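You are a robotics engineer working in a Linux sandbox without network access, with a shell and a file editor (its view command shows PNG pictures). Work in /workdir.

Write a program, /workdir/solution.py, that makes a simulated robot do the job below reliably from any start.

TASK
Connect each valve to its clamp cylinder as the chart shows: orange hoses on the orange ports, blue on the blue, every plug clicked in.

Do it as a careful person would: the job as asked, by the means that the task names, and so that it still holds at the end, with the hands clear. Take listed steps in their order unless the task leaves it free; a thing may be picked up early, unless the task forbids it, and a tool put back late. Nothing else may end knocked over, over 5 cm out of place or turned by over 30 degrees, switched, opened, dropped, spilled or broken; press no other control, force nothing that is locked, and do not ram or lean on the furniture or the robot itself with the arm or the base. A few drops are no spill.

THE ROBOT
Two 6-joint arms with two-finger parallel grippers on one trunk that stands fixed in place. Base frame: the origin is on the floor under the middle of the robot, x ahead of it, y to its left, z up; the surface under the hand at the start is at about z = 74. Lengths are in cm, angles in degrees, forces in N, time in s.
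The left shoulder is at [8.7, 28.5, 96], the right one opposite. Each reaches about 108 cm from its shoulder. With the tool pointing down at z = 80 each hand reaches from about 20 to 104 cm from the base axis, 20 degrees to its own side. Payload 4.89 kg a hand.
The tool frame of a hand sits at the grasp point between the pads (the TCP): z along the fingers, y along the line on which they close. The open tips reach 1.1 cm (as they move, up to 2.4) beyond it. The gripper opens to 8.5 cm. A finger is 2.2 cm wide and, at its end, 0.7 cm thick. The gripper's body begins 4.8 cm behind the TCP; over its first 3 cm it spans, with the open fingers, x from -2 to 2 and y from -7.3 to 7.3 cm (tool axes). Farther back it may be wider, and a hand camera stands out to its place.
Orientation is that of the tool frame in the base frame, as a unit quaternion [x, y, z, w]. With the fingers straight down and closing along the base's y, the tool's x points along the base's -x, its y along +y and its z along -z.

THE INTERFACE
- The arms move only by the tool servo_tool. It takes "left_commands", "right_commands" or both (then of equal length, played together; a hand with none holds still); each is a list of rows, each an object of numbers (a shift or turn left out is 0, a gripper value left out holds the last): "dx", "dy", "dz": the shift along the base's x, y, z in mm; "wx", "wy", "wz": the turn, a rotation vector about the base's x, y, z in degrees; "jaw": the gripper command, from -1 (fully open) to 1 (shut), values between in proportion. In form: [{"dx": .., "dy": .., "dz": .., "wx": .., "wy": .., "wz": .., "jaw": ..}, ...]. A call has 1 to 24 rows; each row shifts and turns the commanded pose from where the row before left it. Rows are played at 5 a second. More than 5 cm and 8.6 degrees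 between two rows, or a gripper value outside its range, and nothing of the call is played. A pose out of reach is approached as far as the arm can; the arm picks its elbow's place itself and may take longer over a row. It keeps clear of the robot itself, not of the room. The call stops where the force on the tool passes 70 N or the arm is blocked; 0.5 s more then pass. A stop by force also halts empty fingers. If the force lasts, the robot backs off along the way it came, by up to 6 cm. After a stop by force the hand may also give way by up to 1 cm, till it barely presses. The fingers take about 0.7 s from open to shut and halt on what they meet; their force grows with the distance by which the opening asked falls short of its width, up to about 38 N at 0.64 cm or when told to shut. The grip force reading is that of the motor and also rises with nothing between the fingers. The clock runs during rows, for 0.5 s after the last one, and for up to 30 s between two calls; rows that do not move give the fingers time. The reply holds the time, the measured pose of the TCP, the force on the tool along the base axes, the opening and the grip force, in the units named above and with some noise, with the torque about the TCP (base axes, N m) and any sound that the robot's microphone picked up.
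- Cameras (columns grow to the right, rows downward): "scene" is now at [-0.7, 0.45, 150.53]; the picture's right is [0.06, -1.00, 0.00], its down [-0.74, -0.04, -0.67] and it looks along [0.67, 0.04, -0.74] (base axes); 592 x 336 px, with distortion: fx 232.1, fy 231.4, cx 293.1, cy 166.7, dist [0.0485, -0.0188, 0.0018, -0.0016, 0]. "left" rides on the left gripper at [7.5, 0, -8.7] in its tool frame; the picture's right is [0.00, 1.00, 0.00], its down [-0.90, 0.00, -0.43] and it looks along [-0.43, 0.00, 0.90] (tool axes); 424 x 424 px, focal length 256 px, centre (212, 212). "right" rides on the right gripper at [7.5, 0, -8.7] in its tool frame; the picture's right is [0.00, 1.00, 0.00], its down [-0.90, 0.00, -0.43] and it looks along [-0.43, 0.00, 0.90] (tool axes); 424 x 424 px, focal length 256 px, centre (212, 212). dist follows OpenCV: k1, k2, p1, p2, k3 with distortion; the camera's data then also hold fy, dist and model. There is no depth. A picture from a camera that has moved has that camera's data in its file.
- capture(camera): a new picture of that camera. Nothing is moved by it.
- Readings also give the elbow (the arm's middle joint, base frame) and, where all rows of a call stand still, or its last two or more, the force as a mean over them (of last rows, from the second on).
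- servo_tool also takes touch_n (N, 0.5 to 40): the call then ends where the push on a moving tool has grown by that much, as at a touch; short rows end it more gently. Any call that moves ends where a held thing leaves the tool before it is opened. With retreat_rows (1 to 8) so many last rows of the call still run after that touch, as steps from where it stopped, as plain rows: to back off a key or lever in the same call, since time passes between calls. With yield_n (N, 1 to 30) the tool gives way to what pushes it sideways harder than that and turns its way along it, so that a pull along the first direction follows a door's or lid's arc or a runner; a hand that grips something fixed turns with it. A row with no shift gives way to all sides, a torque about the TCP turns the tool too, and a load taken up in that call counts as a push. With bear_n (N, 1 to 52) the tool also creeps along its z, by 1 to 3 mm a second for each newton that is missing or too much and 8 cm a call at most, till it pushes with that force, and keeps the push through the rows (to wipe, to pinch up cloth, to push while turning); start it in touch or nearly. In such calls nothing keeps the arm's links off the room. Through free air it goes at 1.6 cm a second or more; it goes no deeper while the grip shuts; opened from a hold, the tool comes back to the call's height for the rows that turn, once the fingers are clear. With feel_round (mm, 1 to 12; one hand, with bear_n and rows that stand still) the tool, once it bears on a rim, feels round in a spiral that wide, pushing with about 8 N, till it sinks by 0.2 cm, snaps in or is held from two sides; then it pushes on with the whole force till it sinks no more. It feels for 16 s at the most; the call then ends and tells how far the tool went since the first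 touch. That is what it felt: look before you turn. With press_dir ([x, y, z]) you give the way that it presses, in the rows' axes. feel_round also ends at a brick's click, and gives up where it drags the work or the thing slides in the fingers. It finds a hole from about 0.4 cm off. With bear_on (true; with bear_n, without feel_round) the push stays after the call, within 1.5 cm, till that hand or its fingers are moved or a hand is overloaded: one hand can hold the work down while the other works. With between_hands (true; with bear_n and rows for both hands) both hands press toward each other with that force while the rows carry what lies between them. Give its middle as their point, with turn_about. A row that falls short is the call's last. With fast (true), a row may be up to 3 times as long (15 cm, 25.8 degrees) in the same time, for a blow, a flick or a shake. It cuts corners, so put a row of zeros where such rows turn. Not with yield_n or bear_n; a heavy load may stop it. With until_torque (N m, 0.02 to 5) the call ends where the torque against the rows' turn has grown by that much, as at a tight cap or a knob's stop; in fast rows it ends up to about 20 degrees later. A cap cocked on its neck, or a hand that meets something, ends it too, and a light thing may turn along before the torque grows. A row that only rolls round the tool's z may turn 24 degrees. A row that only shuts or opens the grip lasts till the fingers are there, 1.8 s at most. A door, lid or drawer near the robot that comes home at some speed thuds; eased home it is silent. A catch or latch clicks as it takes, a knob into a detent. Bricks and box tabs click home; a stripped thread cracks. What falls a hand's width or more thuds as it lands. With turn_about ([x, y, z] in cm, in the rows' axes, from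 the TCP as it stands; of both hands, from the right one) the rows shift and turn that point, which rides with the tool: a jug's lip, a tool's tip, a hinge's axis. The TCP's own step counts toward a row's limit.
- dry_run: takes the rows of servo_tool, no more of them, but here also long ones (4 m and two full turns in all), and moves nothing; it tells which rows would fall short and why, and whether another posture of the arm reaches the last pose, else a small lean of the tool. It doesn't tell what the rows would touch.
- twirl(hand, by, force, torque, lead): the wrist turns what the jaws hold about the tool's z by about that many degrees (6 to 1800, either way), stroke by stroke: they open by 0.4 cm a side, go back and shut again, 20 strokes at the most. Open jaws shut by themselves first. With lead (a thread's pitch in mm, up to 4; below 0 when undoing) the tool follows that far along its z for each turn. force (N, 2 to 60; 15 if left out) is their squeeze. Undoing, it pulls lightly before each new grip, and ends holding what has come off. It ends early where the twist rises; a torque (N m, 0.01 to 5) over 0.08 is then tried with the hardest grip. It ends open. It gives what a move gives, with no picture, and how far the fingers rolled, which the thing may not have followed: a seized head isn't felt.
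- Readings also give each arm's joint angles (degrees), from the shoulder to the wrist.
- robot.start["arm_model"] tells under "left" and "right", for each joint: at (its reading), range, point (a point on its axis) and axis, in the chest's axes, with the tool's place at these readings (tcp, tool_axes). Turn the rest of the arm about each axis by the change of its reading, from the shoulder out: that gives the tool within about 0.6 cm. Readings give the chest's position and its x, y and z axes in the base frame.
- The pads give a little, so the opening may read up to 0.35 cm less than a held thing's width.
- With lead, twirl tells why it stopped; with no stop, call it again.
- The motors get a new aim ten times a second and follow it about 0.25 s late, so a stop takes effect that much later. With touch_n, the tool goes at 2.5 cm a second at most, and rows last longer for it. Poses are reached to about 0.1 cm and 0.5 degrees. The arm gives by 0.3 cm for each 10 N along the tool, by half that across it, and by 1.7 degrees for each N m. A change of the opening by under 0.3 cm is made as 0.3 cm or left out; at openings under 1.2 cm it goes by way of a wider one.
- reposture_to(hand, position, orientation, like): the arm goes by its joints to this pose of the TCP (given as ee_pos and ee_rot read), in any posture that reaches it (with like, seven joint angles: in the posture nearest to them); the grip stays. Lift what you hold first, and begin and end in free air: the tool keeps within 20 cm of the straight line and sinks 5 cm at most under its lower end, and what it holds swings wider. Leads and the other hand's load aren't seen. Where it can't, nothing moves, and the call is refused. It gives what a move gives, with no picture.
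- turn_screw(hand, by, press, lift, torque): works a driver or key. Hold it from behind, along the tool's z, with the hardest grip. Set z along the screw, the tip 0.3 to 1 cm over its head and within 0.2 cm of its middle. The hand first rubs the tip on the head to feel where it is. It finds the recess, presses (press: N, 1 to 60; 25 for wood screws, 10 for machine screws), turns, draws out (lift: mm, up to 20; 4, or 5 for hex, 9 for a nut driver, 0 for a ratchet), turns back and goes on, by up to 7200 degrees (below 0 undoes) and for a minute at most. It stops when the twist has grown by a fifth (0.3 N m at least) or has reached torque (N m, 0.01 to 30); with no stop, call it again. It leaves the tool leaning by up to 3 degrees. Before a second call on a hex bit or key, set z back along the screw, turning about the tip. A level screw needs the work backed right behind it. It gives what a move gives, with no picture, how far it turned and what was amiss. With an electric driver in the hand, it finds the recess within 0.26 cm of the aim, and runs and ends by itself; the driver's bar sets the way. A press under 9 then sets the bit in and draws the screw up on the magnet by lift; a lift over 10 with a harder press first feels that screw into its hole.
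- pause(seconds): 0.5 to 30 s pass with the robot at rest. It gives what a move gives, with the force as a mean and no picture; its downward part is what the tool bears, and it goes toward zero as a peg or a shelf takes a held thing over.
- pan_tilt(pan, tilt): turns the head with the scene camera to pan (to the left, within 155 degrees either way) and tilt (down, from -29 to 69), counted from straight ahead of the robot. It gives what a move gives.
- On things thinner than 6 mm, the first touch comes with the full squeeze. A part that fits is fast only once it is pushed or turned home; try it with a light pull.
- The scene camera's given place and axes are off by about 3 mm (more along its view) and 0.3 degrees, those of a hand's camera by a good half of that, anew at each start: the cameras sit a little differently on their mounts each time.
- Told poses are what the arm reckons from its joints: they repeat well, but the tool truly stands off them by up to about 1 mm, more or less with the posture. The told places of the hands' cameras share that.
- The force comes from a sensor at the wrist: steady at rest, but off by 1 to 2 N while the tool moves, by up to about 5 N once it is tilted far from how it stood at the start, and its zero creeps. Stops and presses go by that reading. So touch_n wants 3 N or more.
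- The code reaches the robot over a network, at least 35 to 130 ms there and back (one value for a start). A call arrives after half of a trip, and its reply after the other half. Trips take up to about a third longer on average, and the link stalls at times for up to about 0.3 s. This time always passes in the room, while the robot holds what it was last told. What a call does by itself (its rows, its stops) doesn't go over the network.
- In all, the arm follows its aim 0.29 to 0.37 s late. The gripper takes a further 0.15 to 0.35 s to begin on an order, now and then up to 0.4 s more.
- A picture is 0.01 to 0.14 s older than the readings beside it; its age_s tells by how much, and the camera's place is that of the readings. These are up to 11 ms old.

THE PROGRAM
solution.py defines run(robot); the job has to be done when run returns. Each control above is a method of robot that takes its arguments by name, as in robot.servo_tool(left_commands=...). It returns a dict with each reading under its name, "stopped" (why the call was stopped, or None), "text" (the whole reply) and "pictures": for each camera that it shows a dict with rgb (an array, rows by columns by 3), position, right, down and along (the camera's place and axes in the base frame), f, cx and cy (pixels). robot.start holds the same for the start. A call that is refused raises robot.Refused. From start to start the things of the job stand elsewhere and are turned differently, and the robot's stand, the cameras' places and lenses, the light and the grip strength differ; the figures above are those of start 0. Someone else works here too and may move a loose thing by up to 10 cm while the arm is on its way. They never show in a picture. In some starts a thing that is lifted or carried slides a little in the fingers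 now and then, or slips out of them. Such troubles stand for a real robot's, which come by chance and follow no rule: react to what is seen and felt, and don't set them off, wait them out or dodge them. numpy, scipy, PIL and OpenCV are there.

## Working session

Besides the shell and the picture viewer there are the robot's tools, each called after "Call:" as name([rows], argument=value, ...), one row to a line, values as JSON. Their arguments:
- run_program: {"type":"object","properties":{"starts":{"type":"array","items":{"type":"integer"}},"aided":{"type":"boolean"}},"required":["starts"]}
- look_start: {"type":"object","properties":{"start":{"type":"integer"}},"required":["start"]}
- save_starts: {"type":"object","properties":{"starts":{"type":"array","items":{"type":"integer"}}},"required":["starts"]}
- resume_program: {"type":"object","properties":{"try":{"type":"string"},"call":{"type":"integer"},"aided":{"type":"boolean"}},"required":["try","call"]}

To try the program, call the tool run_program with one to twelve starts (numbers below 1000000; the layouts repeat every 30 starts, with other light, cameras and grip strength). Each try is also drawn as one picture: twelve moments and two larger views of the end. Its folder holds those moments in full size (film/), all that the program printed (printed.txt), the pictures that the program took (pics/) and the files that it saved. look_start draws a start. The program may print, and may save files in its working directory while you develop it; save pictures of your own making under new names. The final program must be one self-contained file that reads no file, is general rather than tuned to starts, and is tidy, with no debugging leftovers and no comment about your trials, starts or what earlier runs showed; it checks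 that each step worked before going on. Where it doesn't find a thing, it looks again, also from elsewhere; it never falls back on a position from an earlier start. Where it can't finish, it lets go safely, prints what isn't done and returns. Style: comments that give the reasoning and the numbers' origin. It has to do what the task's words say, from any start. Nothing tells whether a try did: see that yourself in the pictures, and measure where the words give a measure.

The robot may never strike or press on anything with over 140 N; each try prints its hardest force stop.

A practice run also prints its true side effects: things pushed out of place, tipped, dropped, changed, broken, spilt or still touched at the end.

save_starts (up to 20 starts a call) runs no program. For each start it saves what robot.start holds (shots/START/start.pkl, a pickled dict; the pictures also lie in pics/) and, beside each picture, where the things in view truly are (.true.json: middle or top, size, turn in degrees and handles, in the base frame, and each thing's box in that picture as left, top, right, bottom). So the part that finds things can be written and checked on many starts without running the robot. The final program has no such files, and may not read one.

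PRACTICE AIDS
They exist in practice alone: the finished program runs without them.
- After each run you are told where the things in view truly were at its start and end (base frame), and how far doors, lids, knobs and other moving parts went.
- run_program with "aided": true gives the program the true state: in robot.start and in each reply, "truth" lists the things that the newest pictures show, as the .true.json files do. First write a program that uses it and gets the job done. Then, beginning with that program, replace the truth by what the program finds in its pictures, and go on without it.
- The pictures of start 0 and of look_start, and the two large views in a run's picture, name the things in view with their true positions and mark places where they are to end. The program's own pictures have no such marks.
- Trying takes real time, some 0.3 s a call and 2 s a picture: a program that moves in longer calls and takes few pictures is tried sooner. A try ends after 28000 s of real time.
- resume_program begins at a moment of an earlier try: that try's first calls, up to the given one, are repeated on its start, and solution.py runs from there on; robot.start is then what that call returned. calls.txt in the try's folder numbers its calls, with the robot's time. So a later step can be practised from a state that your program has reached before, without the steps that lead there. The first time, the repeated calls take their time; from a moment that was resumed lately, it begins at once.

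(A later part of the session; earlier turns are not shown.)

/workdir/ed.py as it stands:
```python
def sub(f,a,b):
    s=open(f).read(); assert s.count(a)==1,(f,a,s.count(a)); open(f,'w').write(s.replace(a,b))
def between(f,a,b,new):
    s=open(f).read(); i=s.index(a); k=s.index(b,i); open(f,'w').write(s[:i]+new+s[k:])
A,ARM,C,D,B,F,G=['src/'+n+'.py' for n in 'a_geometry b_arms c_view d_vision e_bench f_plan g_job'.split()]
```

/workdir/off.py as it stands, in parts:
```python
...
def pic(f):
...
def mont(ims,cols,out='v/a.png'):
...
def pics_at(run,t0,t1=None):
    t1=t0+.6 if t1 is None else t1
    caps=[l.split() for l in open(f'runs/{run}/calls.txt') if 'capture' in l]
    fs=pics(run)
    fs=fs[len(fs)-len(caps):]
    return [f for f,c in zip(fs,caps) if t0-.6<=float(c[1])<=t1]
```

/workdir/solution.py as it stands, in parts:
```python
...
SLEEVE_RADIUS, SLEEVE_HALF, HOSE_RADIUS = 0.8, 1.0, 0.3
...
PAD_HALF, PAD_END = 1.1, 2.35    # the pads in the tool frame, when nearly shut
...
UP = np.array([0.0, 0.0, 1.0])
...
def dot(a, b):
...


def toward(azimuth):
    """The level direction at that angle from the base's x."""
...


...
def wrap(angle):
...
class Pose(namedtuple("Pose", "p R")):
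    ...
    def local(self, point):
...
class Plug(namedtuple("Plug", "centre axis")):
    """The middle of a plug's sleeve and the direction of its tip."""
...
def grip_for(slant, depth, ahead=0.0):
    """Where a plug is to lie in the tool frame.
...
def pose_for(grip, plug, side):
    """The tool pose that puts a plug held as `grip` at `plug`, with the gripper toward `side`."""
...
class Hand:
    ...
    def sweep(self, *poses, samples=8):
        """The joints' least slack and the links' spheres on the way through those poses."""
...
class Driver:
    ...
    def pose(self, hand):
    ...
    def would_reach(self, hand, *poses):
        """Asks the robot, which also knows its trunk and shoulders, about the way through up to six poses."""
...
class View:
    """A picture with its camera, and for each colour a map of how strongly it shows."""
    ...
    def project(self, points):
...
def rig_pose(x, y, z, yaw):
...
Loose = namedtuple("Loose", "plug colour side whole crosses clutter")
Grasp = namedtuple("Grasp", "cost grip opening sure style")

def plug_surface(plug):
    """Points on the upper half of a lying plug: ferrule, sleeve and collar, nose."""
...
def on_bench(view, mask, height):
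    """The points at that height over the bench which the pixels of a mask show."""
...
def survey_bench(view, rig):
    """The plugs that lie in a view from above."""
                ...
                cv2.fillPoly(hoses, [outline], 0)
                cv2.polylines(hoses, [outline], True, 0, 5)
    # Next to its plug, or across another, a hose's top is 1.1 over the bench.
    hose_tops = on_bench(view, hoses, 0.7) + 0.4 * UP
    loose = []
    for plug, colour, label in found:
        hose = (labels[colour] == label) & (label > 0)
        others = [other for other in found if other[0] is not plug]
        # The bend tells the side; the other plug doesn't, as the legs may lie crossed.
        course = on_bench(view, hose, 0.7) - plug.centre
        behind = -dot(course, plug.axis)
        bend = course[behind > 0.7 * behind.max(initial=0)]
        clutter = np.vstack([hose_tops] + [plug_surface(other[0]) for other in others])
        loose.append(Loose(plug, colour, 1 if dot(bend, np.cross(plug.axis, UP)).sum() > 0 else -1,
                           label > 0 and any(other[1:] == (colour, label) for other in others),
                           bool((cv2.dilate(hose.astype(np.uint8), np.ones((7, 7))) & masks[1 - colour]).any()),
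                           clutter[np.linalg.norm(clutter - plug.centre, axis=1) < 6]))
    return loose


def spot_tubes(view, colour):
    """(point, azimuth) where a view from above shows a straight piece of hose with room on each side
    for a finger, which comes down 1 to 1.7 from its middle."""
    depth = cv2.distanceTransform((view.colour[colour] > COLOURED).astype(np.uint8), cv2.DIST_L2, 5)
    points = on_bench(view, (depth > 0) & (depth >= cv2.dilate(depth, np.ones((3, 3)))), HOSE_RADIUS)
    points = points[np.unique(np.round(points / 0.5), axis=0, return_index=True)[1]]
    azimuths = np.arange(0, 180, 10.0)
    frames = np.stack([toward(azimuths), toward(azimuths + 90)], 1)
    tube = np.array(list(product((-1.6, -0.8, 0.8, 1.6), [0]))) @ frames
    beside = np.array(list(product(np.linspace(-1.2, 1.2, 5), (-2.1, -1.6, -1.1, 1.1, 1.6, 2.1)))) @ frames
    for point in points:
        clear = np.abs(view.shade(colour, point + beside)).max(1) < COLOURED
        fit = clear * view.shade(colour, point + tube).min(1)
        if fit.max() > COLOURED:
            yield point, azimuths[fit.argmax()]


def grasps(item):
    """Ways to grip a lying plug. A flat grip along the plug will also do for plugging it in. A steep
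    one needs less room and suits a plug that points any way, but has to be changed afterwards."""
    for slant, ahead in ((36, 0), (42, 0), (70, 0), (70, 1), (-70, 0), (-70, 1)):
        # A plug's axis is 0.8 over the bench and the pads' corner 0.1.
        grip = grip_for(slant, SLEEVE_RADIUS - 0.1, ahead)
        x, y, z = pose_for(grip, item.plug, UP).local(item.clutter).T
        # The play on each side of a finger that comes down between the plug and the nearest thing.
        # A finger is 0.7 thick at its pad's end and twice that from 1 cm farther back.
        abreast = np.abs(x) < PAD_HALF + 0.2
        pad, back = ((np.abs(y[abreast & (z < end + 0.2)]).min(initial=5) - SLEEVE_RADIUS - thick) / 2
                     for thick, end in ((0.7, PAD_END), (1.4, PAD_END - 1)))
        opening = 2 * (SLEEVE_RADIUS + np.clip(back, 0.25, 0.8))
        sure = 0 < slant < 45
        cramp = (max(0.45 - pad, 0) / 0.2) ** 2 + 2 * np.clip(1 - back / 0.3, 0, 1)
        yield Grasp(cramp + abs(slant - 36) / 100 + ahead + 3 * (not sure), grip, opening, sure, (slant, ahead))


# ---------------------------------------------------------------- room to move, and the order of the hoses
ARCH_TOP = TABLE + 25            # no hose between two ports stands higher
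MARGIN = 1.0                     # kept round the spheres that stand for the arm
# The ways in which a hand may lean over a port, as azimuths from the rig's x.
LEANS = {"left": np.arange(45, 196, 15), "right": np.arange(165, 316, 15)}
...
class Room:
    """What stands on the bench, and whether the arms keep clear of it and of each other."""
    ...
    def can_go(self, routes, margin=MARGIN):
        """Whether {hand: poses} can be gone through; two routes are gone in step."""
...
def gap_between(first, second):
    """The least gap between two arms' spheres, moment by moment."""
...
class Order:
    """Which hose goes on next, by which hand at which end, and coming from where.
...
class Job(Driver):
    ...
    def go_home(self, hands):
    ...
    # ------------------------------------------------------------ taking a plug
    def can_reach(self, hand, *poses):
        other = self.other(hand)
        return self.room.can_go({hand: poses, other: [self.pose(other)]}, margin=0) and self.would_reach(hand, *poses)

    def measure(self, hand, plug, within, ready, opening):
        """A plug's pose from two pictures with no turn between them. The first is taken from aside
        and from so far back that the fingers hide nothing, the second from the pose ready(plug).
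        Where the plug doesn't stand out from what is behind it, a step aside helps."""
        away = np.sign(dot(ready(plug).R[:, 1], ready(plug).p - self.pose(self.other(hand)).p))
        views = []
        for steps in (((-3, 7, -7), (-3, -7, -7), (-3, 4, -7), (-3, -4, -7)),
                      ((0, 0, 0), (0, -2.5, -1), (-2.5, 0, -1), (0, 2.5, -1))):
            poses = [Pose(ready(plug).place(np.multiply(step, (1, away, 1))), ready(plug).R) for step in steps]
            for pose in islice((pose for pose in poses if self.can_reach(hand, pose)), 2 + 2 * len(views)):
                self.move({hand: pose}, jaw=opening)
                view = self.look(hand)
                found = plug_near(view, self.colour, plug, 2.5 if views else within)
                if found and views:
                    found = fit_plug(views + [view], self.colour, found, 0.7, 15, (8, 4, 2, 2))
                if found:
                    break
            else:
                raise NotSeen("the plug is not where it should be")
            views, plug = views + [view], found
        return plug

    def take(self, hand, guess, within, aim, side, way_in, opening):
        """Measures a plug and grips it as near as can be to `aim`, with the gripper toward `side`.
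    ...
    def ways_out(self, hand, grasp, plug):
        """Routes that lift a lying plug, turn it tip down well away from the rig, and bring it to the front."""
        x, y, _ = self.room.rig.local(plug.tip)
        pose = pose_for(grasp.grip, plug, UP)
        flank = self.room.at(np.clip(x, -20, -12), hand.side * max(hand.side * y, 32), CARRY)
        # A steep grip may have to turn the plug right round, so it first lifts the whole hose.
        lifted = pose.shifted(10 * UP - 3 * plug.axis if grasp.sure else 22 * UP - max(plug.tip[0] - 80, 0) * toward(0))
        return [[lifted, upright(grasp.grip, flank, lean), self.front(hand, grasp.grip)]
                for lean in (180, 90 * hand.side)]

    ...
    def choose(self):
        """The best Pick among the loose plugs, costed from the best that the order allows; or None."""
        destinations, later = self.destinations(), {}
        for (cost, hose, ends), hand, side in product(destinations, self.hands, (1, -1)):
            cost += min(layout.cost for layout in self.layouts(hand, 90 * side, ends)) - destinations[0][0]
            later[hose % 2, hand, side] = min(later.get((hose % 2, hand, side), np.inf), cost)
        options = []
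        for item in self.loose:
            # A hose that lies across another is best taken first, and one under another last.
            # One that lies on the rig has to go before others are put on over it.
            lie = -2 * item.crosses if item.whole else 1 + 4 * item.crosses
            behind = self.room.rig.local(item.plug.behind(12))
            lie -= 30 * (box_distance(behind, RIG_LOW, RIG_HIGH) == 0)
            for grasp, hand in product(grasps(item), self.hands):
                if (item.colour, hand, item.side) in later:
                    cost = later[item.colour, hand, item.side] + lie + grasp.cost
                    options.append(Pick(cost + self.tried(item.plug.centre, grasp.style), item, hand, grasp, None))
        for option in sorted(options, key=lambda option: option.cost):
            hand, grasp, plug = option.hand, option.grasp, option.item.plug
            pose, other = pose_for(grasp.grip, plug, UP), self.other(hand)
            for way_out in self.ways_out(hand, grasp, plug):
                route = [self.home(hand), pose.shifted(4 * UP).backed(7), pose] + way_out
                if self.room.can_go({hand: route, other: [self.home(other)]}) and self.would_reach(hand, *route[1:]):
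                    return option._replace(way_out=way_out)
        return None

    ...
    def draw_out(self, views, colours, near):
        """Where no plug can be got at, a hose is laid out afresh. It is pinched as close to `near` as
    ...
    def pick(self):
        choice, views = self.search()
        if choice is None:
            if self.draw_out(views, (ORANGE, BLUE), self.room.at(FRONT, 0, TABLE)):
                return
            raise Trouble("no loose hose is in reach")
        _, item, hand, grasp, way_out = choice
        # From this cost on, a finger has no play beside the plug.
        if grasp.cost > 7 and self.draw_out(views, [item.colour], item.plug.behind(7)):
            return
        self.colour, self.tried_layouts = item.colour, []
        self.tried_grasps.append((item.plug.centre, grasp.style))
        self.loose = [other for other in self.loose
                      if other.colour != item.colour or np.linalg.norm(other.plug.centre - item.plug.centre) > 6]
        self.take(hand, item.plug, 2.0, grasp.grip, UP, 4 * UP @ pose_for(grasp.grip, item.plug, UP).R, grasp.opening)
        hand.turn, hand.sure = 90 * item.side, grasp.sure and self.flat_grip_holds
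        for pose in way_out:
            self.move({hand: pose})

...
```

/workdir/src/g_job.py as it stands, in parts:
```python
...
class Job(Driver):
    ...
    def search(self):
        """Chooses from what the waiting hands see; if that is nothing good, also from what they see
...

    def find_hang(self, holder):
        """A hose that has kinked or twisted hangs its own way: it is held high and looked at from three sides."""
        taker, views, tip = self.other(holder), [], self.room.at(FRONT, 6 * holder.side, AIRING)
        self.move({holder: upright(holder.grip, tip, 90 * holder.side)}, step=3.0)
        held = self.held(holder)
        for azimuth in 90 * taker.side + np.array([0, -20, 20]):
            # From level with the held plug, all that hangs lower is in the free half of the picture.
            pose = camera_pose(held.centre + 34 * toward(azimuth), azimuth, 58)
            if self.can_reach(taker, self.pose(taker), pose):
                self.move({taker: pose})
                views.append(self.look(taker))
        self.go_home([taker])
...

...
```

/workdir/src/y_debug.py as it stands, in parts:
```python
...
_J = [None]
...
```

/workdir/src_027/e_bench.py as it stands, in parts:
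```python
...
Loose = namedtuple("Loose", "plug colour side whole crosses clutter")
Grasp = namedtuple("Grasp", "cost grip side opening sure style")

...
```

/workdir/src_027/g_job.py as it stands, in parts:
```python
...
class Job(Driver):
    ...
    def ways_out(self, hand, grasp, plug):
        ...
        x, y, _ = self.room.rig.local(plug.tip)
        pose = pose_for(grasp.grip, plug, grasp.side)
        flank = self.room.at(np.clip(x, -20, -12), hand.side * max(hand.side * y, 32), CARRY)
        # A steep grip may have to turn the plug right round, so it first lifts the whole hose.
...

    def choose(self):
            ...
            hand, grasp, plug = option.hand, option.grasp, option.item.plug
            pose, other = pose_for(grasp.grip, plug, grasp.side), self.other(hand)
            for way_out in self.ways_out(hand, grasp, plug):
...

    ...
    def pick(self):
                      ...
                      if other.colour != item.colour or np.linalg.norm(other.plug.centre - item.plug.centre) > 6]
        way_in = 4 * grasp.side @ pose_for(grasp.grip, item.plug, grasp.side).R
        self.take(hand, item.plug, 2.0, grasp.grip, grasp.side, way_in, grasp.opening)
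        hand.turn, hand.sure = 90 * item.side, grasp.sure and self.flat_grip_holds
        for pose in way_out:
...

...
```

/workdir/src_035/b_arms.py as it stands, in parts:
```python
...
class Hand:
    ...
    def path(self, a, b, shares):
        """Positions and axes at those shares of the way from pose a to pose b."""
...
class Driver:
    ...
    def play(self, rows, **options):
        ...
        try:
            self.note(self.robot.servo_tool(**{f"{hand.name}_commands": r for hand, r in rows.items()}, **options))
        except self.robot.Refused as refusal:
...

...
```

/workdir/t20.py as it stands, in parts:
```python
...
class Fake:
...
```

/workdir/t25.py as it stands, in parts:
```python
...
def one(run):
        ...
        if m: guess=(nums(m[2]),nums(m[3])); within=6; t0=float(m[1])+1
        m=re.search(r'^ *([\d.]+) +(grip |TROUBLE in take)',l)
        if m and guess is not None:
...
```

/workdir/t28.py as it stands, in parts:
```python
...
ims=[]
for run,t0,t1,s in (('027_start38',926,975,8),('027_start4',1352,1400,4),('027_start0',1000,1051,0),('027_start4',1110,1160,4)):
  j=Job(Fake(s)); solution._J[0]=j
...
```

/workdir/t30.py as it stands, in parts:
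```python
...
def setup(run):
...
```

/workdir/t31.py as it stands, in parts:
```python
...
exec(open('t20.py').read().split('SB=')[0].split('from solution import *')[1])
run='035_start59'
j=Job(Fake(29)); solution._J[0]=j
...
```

View /workdir/v/a.png

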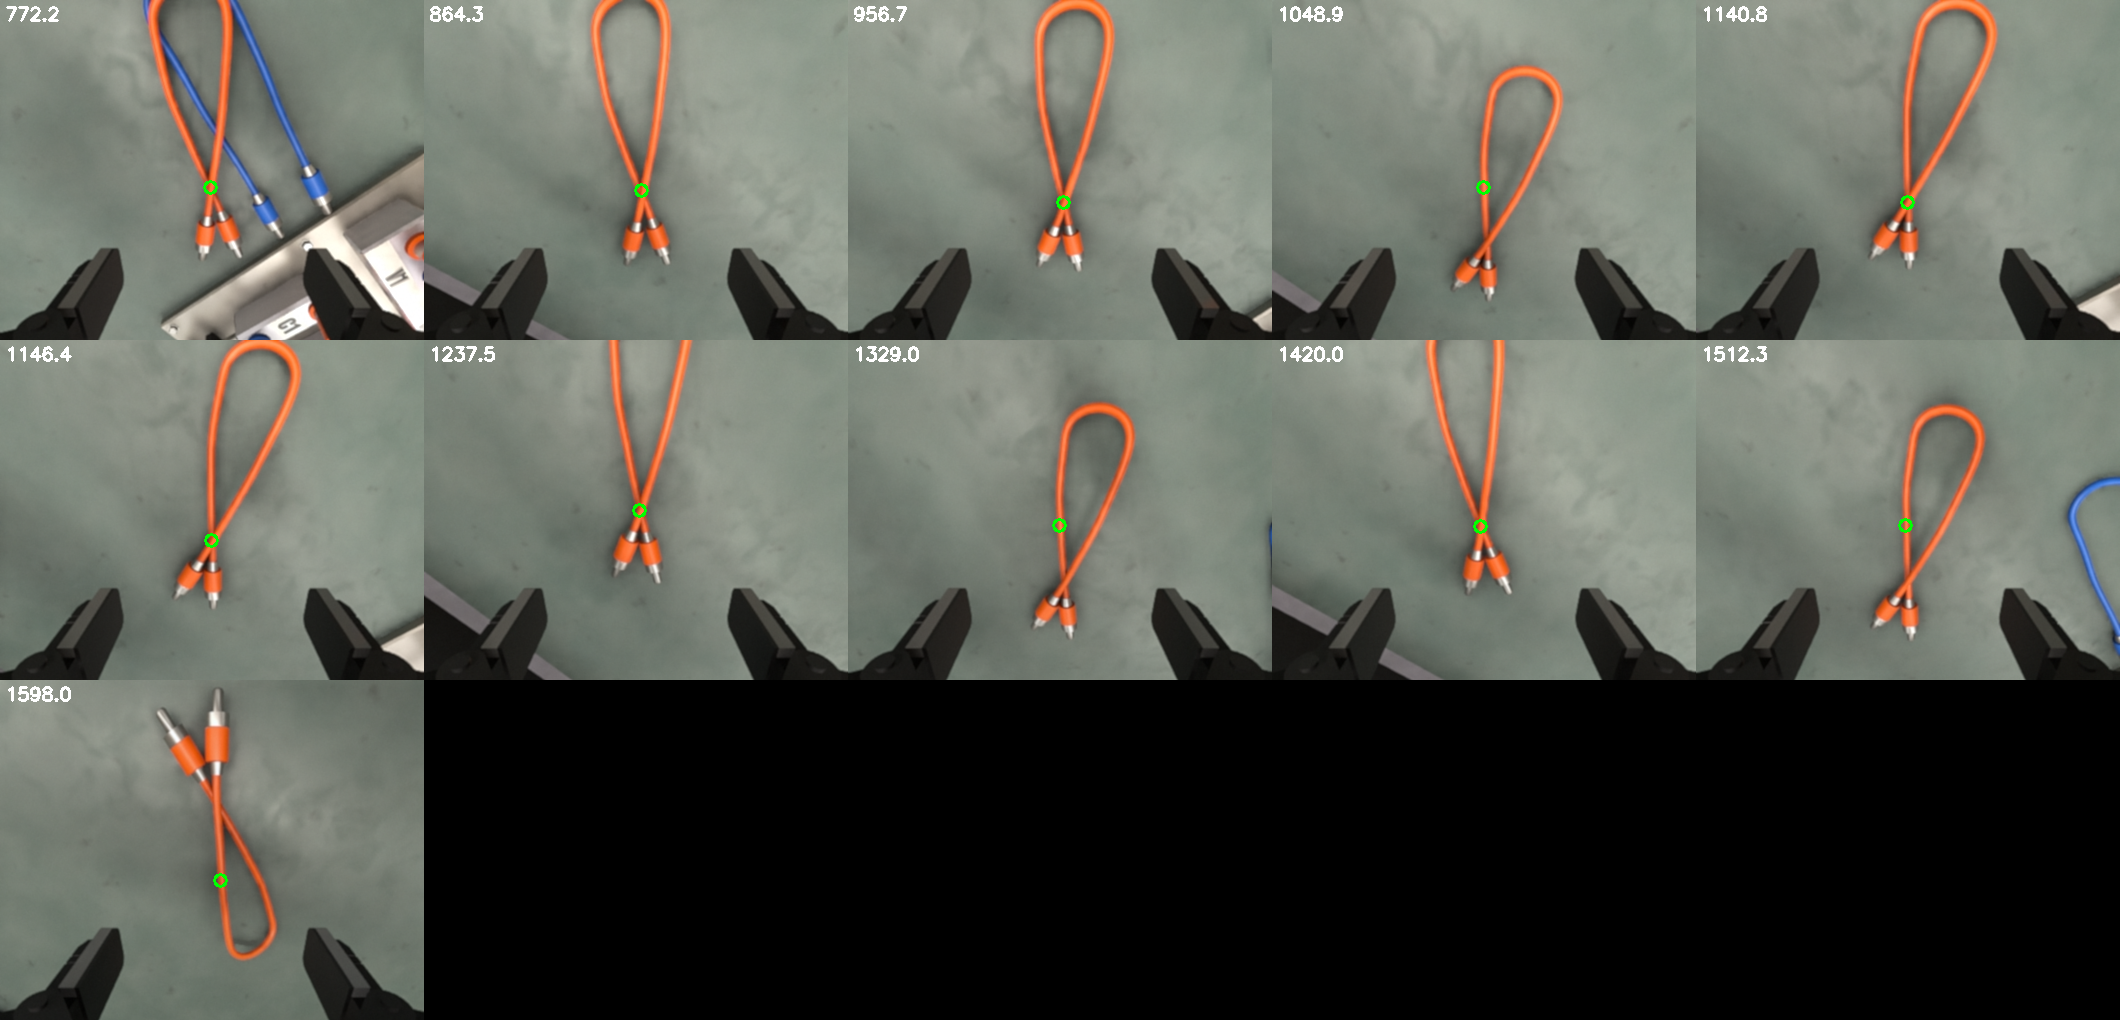

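```bash
cd /workdir && for r in runs/035_*; do echo $r $(grep TROUBLE $r/log.txt | awk '{printf "%s:%s:%s_%s_%s ", $1,$4,$7,$8,$9}' | cut -c1-300); done; grep -A6 "slant78" runs/025_start29/log.txt | cut -c1-200 | head -20; python - <<'EOF'
from off import *
ims=[]
for run,a,b in (('035_start59',115.5,118.2),('035_start59',142.5,155),('035_start59',194,211),('035_start58',425,438.5)):
    for f in pics_at(run,a,b):
        im=pic(f)['rgb']; cv2.putText(im,run[-2:]+' '+os.path.basename(f),(5,20),0,.6,(255,255,0),2); ims.append(im[:340])
mont(ims,5)
EOF
```

```text
runs/035_start32 81.9:take:plug_is_not 283.1:take:plug_is_not 395.3:take:plug_is_not
runs/035_start41 498.0:plug_in:plug_did_not 874.0:take:plug_is_not
runs/035_start42 552.9:take:plug_is_not 598.4:take:plug_is_not
runs/035_start49
runs/035_start50 425.1:take:plug_is_not 664.6:take:plug_is_not 1054.0:take:plug_is_not
runs/035_start51 731.9:take:plug_is_not
runs/035_start52 269.3:take:plug_is_not
runs/035_start53 735.8:plug_in:plug_did_not 889.0:recover:plug_slipped_out 967.8:recover:plug_slipped_out 1045.3:recover:plug_slipped_out 1149.9:draw_out:hose_is_not 1221.3:draw_out:hose_is_not 1293.9:draw_out:hose_is_not 1362.8:draw_out:hose_is_not 1427.8:draw_out:hose_is_not 1496.4:draw_out:hose_is_not 1565.8:draw
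runs/035_start54 756.2:plug_in:plug_did_not
runs/035_start56 633.5:take:plug_is_not
runs/035_start58 438.4:take:plug_is_not 692.9:draw_out:hose_is_not
runs/035_start59 82.2:take:plug_is_not 118.1:take:plug_is_not 154.9:take:plug_is_not 838.9:draw_out:hose_is_not 902.7:draw_out:hose_is_not 965.9:draw_out:hose_is_not 1029.4:draw_out:hose_is_not 1097.5:draw_out:hose_is_not 1162.0:draw_out:hose_is_not 1220.7:draw_out:hose_is_not 1285.2:draw_out:hose_is_not 1354.6:draw
 692.0   -> Pick(8.3,Loose(Plug[ 95.34 -18.25  74.79][-0.41  0.91  0.02],1,side-1,w0,x0),right,Grasp(5.4,slant78,[-0.17  0.    1.83],2.4))
 692.0 take 
 701.8    play right {'touch_n': 5} | None |  F [ 0.3 -0.6  2.2] tcp [ 95.18 -18.58  76.87]
 704.5   grip right Plug[-0.24 -0.    2.24][0.98 0.   0.21] gap 1.63 34N off [ 0.14  0.2  -0.13] axis [-0.4   0.92  0.02]
 717.5 hand_over 
 717.5 plan_hand_over 
 717.5   -> ((315,45,45,1.87),[1],Plug[50.62  7.69 86.  ][-0.11 -0.11 -0.99])
```

View /workdir/v/a.png

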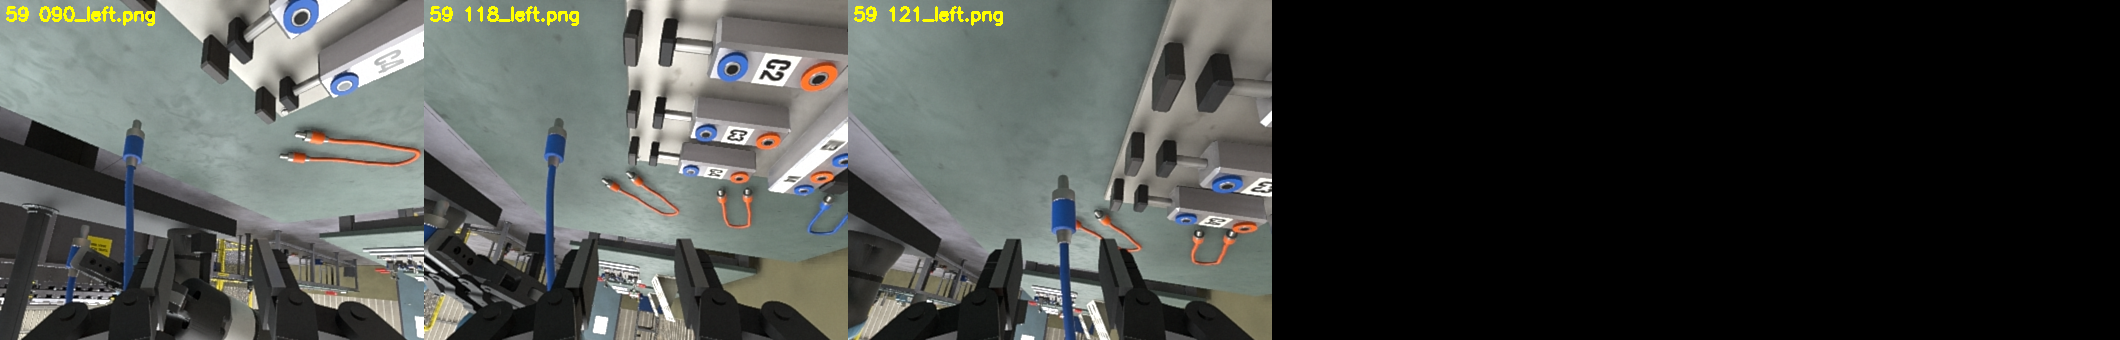

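```bash
cd /workdir && python - <<'EOF'
from off import *
for run in sorted(glob.glob('runs/035_*')):
    L=open(run+'/log.txt').read().split('\n'); C=[l.split() for l in open(run+'/calls.txt')]
    for i,l in enumerate(L):
        if 'TROUBLE in take' in l:
            t=float(l.split()[0]); k=max(j for j in range(i) if L[j].split()[1:2]==['take']); t0=float(L[k].split()[0])
            plan=[L[j] for j in range(k) if '-> (' in L[j]][-1]; pick=[L[j] for j in range(k) if 'Pick' in L[j]][-1]
            seq=''.join({'servo_tool':'m','capture':'C','dry_run':'d'}.get(c[2].split('(')[0],'?') for c in C if c[0].rstrip(':').isdigit() and t0-.05<=float(c[1])<=t+.05)
            nxt=[L[j] for j in range(i,len(L)) if 'find_hang' in L[j]][:1]
            print(run[-2:],t,seq,plan.split('->')[1][:34],re.search(r'side-?1,w.,x.\),\w+,Grasp\([0-9.]+,slant-?\d+',pick).group(0),nxt and re.sub(' +',' ',nxt[0])[:80])
EOF
head -30 runs/035_start59/calls.txt | cut -c1-150
```

```text
32 81.9 ???????  ((225,135,135,0.15),[1],Plug[44.3 side1,w1,x1),right,Grasp(0.0,slant36  119.1 find_hang False None turn 90 true plugs rel 
32 283.1 ???????  ((225,135,135,0.14),[1],Plug[44.3 side1,w1,x0),right,Grasp(0.0,slant36  320.4 find_hang False None turn 90 true plugs rel 
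32 395.3 ????????????????  ((225,135,135,0.14),[1],Plug[44.3 side1,w1,x0),right,Grasp(0.0,slant36  434.0 find_hang True Plug[ 8.68 -0. -12.58][-0.01 -0.06 -1. ] turn -261 true pl
41 874.0 ????????  ((315,45,45,1.70),[1],Plug[45.52  side-1,w0,x0),right,Grasp(3.3,slant70  914.0 find_hang True Plug[ 7.67 -0. -9.21][-0.17 -0.09 -0.98] turn -262 true pl
42 552.9 ???????  ((90,360,270,0.16),[1],Plug[ 45.6 side1,w0,x1),left,Grasp(2.5,slant42  592.9 find_hang True Plug[ 7.95 -0. -9.16][-0.17 0.01 -0.99] turn 251 true plug
42 598.4 ?  ((161.21,270,180,1.63),[1],Plug[  side1,w0,x1),left,Grasp(2.5,slant42  625.9 find_hang True Plug[ 7.91 0. -9.16][-0.16 0.02 -0.99] turn 252 true plugs
50 425.1 ?  ((90,360,270,0.12),[1],Plug[50.62 side1,w1,x0),left,Grasp(3.3,slant70  451.5 find_hang True Plug[ 7.42 -0. -9.33][-0.18 -0.07 -0.98] turn 99 true plug
50 664.6 ???????  ((225,135,135,0.68),[1],Plug[44.2 side1,w0,x1),right,Grasp(0.0,slant36  701.7 find_hang True Plug[ 7.58 -0. -9.05][-0.14 0.03 -0.99] turn -89 true plug
50 1054.0 ???????  ((225,135,135,0.31),[1],Plug[44.2 side1,w0,x0),right,Grasp(6.2,slant36 1091.5 find_hang True Plug[ 7.8 -0. -9.22][-0.24 0.09 -0.97] turn -102 true plug
51 731.9 ???????  ((135,225,225,0.89),[1],Plug[44.2 side-1,w1,x0),left,Grasp(0.0,slant36  770.3 find_hang False None turn -90 true plugs rel 
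52 269.3 ???????  ((45,315,315,2.46),[1],Plug[49.58 side1,w1,x0),left,Grasp(0.0,slant36  312.1 find_hang True Plug[ 4.31 0. -4.5 ][-0.21 0.12 -0.97] turn 231 true plugs
56 633.5 ????????  ((45,315,315,1.66),[1],Plug[44.53 side1,w0,x0),left,Grasp(0.0,slant36  674.6 find_hang True Plug[ 8. 0. -9.94][-0.17 0.03 -0.99] turn 249 true plugs r
58 438.4 ?  ((90,360,270,0.12),[1],Plug[45.62 side1,w1,x0),left,Grasp(3.3,slant70  464.3 find_hang True Plug[ 7.58 -0. -8.97][-0.19 -0.08 -0.98] turn 95 true plug
59 82.2 ???????  ((225,135,180,1.56),[1],Plug[49.2 side1,w0,x0),right,Grasp(3.3,slant70  114.8 find_hang True Plug[ 7.4 -0. -9.32][-0.18 -0.05 -0.98] turn -76 true plug
59 118.1 ?  ((283.76,0,90,0.61),[1],Plug[55.5 side1,w0,x0),right,Grasp(3.3,slant70  141.5 find_hang True Plug[ 7.35 0. -9.34][-0.16 -0.05 -0.99] turn -79 true plug
59 154.9 ????  ((281.47,0,45,0.79),[1],Plug[55.5 side1,w0,x0),right,Grasp(3.3,slant70  193.3 find_hang True Plug[ 7.47 0. -9.39][-0.16 -0.06 -0.99] turn -78 true plug
1 4.6 s servo_tool
2 7.7 s servo_tool
3 7.7 s capture
4 9.1 s servo_tool
5 11.9 s servo_tool
6 15.0 s servo_tool
7 15.0 s capture
8 20.7 s servo_tool
9 20.8 s capture
10 42.1 s servo_tool
11 42.1 s capture
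12 42.2 s capture
13 43.5 s dry_run
14 43.6 s dry_run
15 48.0 s servo_tool
16 52.4 s servo_tool
17 52.5 s capture
18 52.6 s dry_run
19 54.1 s servo_tool
20 54.1 s capture
21 54.4 s dry_run
22 55.7 s servo_tool
23 58.3 s servo_tool
24 59.7 s servo_tool
25 61.8 s servo_tool
26 65.2 s servo_tool
27 68.7 s servo_tool
28 72.7 s servo_tool
29 75.4 s servo_tool
30 75.5 s dry_run
```

```bash
cd /workdir && cat > t32.py <<'EOF'
from off import *
from solution import *
from t30 import setup
for run in sorted(glob.glob('runs/035_*')):
    L=open(run+'/log.txt').read().split('\n'); run=run[5:]; rig,sh=setup(run)
    for i,l in enumerate(L):
        m=re.search(r'Loose\(Plug\[(.*?)\]\[(.*?)\],(\d),side(-?1),w(.),x(.)',l)
        if m and m.group(5)=='0' and 'draw_out' not in L[i+1]:
            t=float(l.split()[0]); t0=float(L[i-1].split()[0]); c=np.array(m.group(1).split(),float)
            end=next(j for j in range(i+1,len(L)) if L[j].split()[1:2] in(['connect'],['pick']))
            fh=[re.search('turn (-?\d+)',x).group(1) for x in L[i:end] if 'find_hang True' in x][:1]
            true=int(np.sign(wrap(float(fh[0])))) if fh else int(m.group(4))
            for f in pics_at(run,t0,t):
                v=View(pic(f)); lo=survey_bench(v,rig); its=[x for x in lo if np.linalg.norm(x.plug.centre-c)<.7]
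                if its:
                    it=its[0]; mates=sorted([x.plug.centre-it.plug.centre for x in lo if x is not it and x.colour==it.colour],key=np.linalg.norm)
                    print(run,t,'true',true,'logged',m.group(4),'now',it.side,'mate',mates and (round(float(mates[0]@np.cross(it.plug.axis,UP)),1),round(float(mates[0]@it.plug.axis),1)),os.path.basename(f)); break
EOF
python t32.py 2>&1 | grep -v Warn
```

```text
  fh=[re.search('turn (-?\d+)',x).group(1) for x in L[i:end] if 'find_hang True' in x][:1]
035_start54 683.2 true 1 logged 1 now 1 mate [] 415_left.png
035_start56 596.7 true -1 logged 1 now 1 mate (-4.6, -0.0) 369_left.png
```

```bash
cd /workdir && sed -i 's/pics_at(run,t0,t):/pics_at(run,t0,t+.4):/; s/its=\[x for x in lo if np.linalg.norm(x.plug.centre-c)<.7\]/its=[x for x in lo if np.linalg.norm(x.plug.centre-c)<1.2]/' t32.py && python t32.py 2>&1 | grep -v -E "Warn|re.search"
```

```text
035_start32 951.2 true 1 logged 1 now 1 mate [] 554_right.png
035_start41 836.8 true 1 logged -1 now -1 mate (4.6, 0.0) 513_right.png
035_start42 515.4 true -1 logged 1 now 1 mate (-3.0, 0.1) 305_left.png
035_start49 576.0 true 1 logged 1 now 1 mate (5.8, -0.5) 357_right.png
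035_start50 626.9 true -1 logged 1 now 1 mate (-5.1, 0.4) 378_right.png
035_start50 1013.4 true -1 logged 1 now -1 mate (-2.5, 0.3) 638_right.png
035_start51 602.5 true -1 logged -1 now -1 mate (-4.6, -0.0) 369_left.png
035_start52 465.4 true 1 logged 1 now 1 mate (4.5, 0.3) 270_left.png
035_start52 652.3 true 1 logged 1 now 1 mate (4.6, -0.1) 377_right.png
035_start54 683.2 true 1 logged 1 now 1 mate [] 415_left.png
035_start56 596.7 true -1 logged 1 now 1 mate (-4.6, -0.0) 369_left.png
035_start59 42.1 true -1 logged 1 now 1 mate (-9.0, -1.7) 016_right.png
```

```bash
cd /workdir && python - <<'EOF'
from ed import *
between(B,"        # The bend tells the side; the other plug doesn't","    return loose",'''        whole = label > 0 and any(other[1:] == (colour, label) for other in others)
        # The bend tells the side even if the legs lie crossed. Where it is hidden, the nearest like plug does.
        course = on_bench(view, hose, 0.7) - plug.centre
        behind = -dot(course, plug.axis)
        lead = course[behind > 0.7 * behind.max(initial=0)]
        if not whole:
            lead = min((other.centre - plug.centre for other, its, _ in others if its == colour),
                       key=np.linalg.norm, default=lead)
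        clutter = np.vstack([hose_tops] + [plug_surface(other[0]) for other in others])
        loose.append(Loose(plug, colour, 1 if dot(lead, np.cross(plug.axis, UP)).sum() > 0 else -1, whole,
                           bool((cv2.dilate(hose.astype(np.uint8), np.ones((7, 7))) & masks[1 - colour]).any()),
                           clutter[np.linalg.norm(clutter - plug.centre, axis=1) < 6]))
''')
sub(B,'Grasp = namedtuple("Grasp", "cost grip opening sure style")','Grasp = namedtuple("Grasp", "cost grip side opening sure style")')
between(B,'def spot_tubes','    depth = ','''def spot_tubes(view, colour):
    """(point, azimuth) where a view from above shows a single straight piece of hose with room on each
    side for a finger, which comes down 1 to 1.7 from its middle."""
''')
sub(B,'''    beside = np.array(list(product(np.linspace(-1.2, 1.2, 5), (-2.1, -1.6, -1.1, 1.1, 1.6, 2.1)))) @ frames
''','''    beside = np.array(list(product(np.linspace(-1.2, 1.2, 5), (-2.1, -1.6, -1.1, 1.1, 1.6, 2.1)))
                      + list(product((-2, -1, 0, 1, 2), (-0.75, 0.75)))) @ frames
''')
s=open(B).read(); i=s.index('def grasps(item)')
open(B,'w').write(s[:i]+'''def grasps(item):
    """Ways to grip a lying plug. A flat grip along the plug will also do for plugging it in. A steep
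    one needs less room and suits a plug that points any way, but has to be changed afterwards.
    Rolled sideways by 12 degrees, it has only 0.4 of the plug's side but reaches 5 cm farther."""
    for style in ((36, 0, 0), (42, 0, 0), (70, 0, 0), (70, 1, 0), (-70, 0, 0), (-70, 1, 0), (78, 0, 12), (78, 0, -12)):
        slant, ahead, roll = style
        # A plug's axis is 0.8 over the bench and the pads' corner 0.1.
        grip = grip_for(slant, SLEEVE_RADIUS - 0.1, ahead)
        x, y, z = pose_for(grip, item.plug, UP).local(item.clutter).T
        # The play on each side of a finger that comes down between the plug and the nearest thing.
        # A finger is 0.7 thick at its pad's end and twice that from 1 cm farther back.
        abreast = np.abs(x) < PAD_HALF + 0.2
        pad, back = ((np.abs(y[abreast & (z < end + 0.2)]).min(initial=5) - SLEEVE_RADIUS - thick) / 2
                     for thick, end in ((0.7, PAD_END), (1.4, PAD_END - 1)))
        opening = 2 * (SLEEVE_RADIUS + np.clip(back, 0.25, 0.4 if roll else 0.8))
        sure = 0 < slant < 45
        cramp = (max(0.45 - pad, 0) / 0.2) ** 2 + 2 * np.clip(1 - back / 0.3, 0, 1)
        yield Grasp(cramp + abs(slant - 36) / 100 + ahead + abs(roll) / 4 + 3 * (not sure), grip,
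                    Rotation.from_rotvec(roll * item.plug.axis, degrees=True).apply(UP), opening, sure, style)


''')
sub(G,'''        pose = pose_for(grasp.grip, plug, UP)
        flank''','''        pose = pose_for(grasp.grip, plug, grasp.side)
        flank''')
sub(G,'pose, other = pose_for(grasp.grip, plug, UP), self.other(hand)','pose, other = pose_for(grasp.grip, plug, grasp.side), self.other(hand)')
sub(G,'''        self.take(hand, item.plug, 2.0, grasp.grip, UP, 4 * UP @ pose_for(grasp.grip, item.plug, UP).R, grasp.opening)
''','''        way_in = 4 * grasp.side @ pose_for(grasp.grip, item.plug, grasp.side).R
        self.take(hand, item.plug, 2.0, grasp.grip, grasp.side, way_in, grasp.opening)
''')
between(G,'        # From this cost on, a finger has no play','        self.colour, self.tried_layouts = item.colour','''        # From this cost on, a finger has no play beside the plug. Two plugs that have hooked on each other
        # only fall apart when the hose is lifted by the upper of its crossed legs, so the legs take turns.
        turn = (-1) ** sum(style == "tube" for _, style in self.tried_grasps)
        leg = item.plug.behind(8) + 4 * turn * np.cross(item.plug.axis, UP)
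        if grasp.cost > 7 and self.draw_out(views, [item.colour], leg):
            return
''')
between(G,'    def can_reach','    def measure(self','''    def can_reach(self, hand, *poses):
        other = self.other(hand)
        return (self.room.can_go({hand: poses}, margin=0)
                and gap_between(hand.sweep(*poses)[1], other.sweep(self.pose(other))[1]) > 0
                and self.would_reach(hand, *poses))

''')
EOF
./build.sh src/y_debug.py && cat > t33.py <<'EOF'
from off import *
import pickle,time
import solution
from solution import *
from t30 import setup
exec(open('t20.py').read().split('SB=')[0].split('from solution import *')[1])
j=Job(Fake(29)); solution._J[0]=j
j.room=Room(rig_pose(90,5,79,0)); j.room.chart=(-21,21); j.order=Order(j.room,j.hands,(2,0,3,1)); j.go_home(j.hands)
j.room.seated=set(range(16))-{7,11}
for y in (-20,-24,-30,-40,-50,30,34,45):
    row=[]
    for az in range(0,360,30):
        best=None
        for x in range(116,80,-2):
            j.loose=[Loose(Plug(np.array([x,y,74.8]),toward(az)),1,1,True,False,np.zeros((1,3)))]
            c=j.choose()
            if c: best='%d(%d,%d)'%(x,c.grasp.style[0],c.grasp.style[2]); break
        row.append(best)
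    print(y,*row,flush=True)
EOF
time python t33.py
```

```text
-20 100(-70,0) 104(42,0) 104(36,0) 100(78,-12) 98(78,-12) 92(78,-12) 88(78,-12) 84(78,-12) 82(78,-12) 86(78,12) 96(78,12) 98(-70,0)
-24 104(-70,0) 110(42,0) 104(36,0) 102(78,-12) 98(78,-12) 92(78,-12) 88(78,-12) 88(78,12) 92(78,12) 96(78,12) 100(78,12) 102(-70,0)
-30 104(-70,0) 110(42,0) 104(36,0) 102(78,-12) 98(78,-12) 92(78,-12) 88(78,-12) 90(78,12) 94(78,12) 98(78,12) 102(78,12) 104(78,12)
-40 106(-70,0) 110(36,0) 104(42,0) 102(78,-12) 98(78,-12) 92(78,-12) 88(78,12) 92(78,12) 96(78,12) 100(78,12) 102(78,12) 104(-70,0)
-50 108(42,0) 108(36,0) 104(78,-12) 102(78,-12) 96(78,-12) 92(78,-12) 88(78,12) 92(78,12) 96(78,12) 100(78,12) 102(-70,0) 104(-70,0)
30 100(-70,0) 98(78,-12) 96(78,-12) None 84(78,12) 86(78,12) 88(78,12) 92(78,12) 98(78,12) 102(78,12) 104(36,0) 104(42,0)
34 104(-70,0) 104(-70,0) 102(78,-12) 100(78,-12) 88(70,0) 86(78,12) 88(78,12) 92(78,12) 98(78,12) 102(78,12) 104(36,0) 110(42,0)
45 106(-70,0) 104(-70,0) 102(-70,0) 100(78,-12) 96(78,-12) 92(78,-12) 88(78,12) 92(78,12) 98(78,12) 102(78,12) 104(78,12) 110(36,0)
real	3m15.291s
user	3m12.983s
sys	0m1.811s
```

```bash
cd /workdir && python - <<'EOF'
from off import *
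from solution import *
ims=[]
for run,fs in (('035_start58',pics_at('035_start58',637,638)[:1]+pics_at('035_start58',682.7,693)[-1:]+pics_at('035_start58',800,805)[:1]+pics_at('035_start58',857,864)[-1:]+pics_at('035_start58',1590,1598)[-1:]),('035_start59',pics_at('035_start59',780,839)[i:i+1] if False else [pics_at('035_start59',780,839)[i] for i in (5,8,-1)]),('x',pics_at('027_start38',926,930)+pics_at('027_start4',1352,1355))):
  for f in fs:
    v=View(pic(f)); im=v.rgb.astype(np.uint8).copy(); n=0
    for c in (0,1):
      for p,a in spot_tubes(v,c):
        n+=1; q=v.project(np.array([p-toward(a+90)*.8,p+toward(a+90)*.8])).round().astype(int); cv2.line(im,tuple(q[0].tolist()),tuple(q[1].tolist()),(0,255,0),1)
    cv2.putText(im,str(n),(5,20),0,.6,(255,255,0),2); ims.append(im[:340])
mont(ims,4)
EOF
```

```text
(no output)
```

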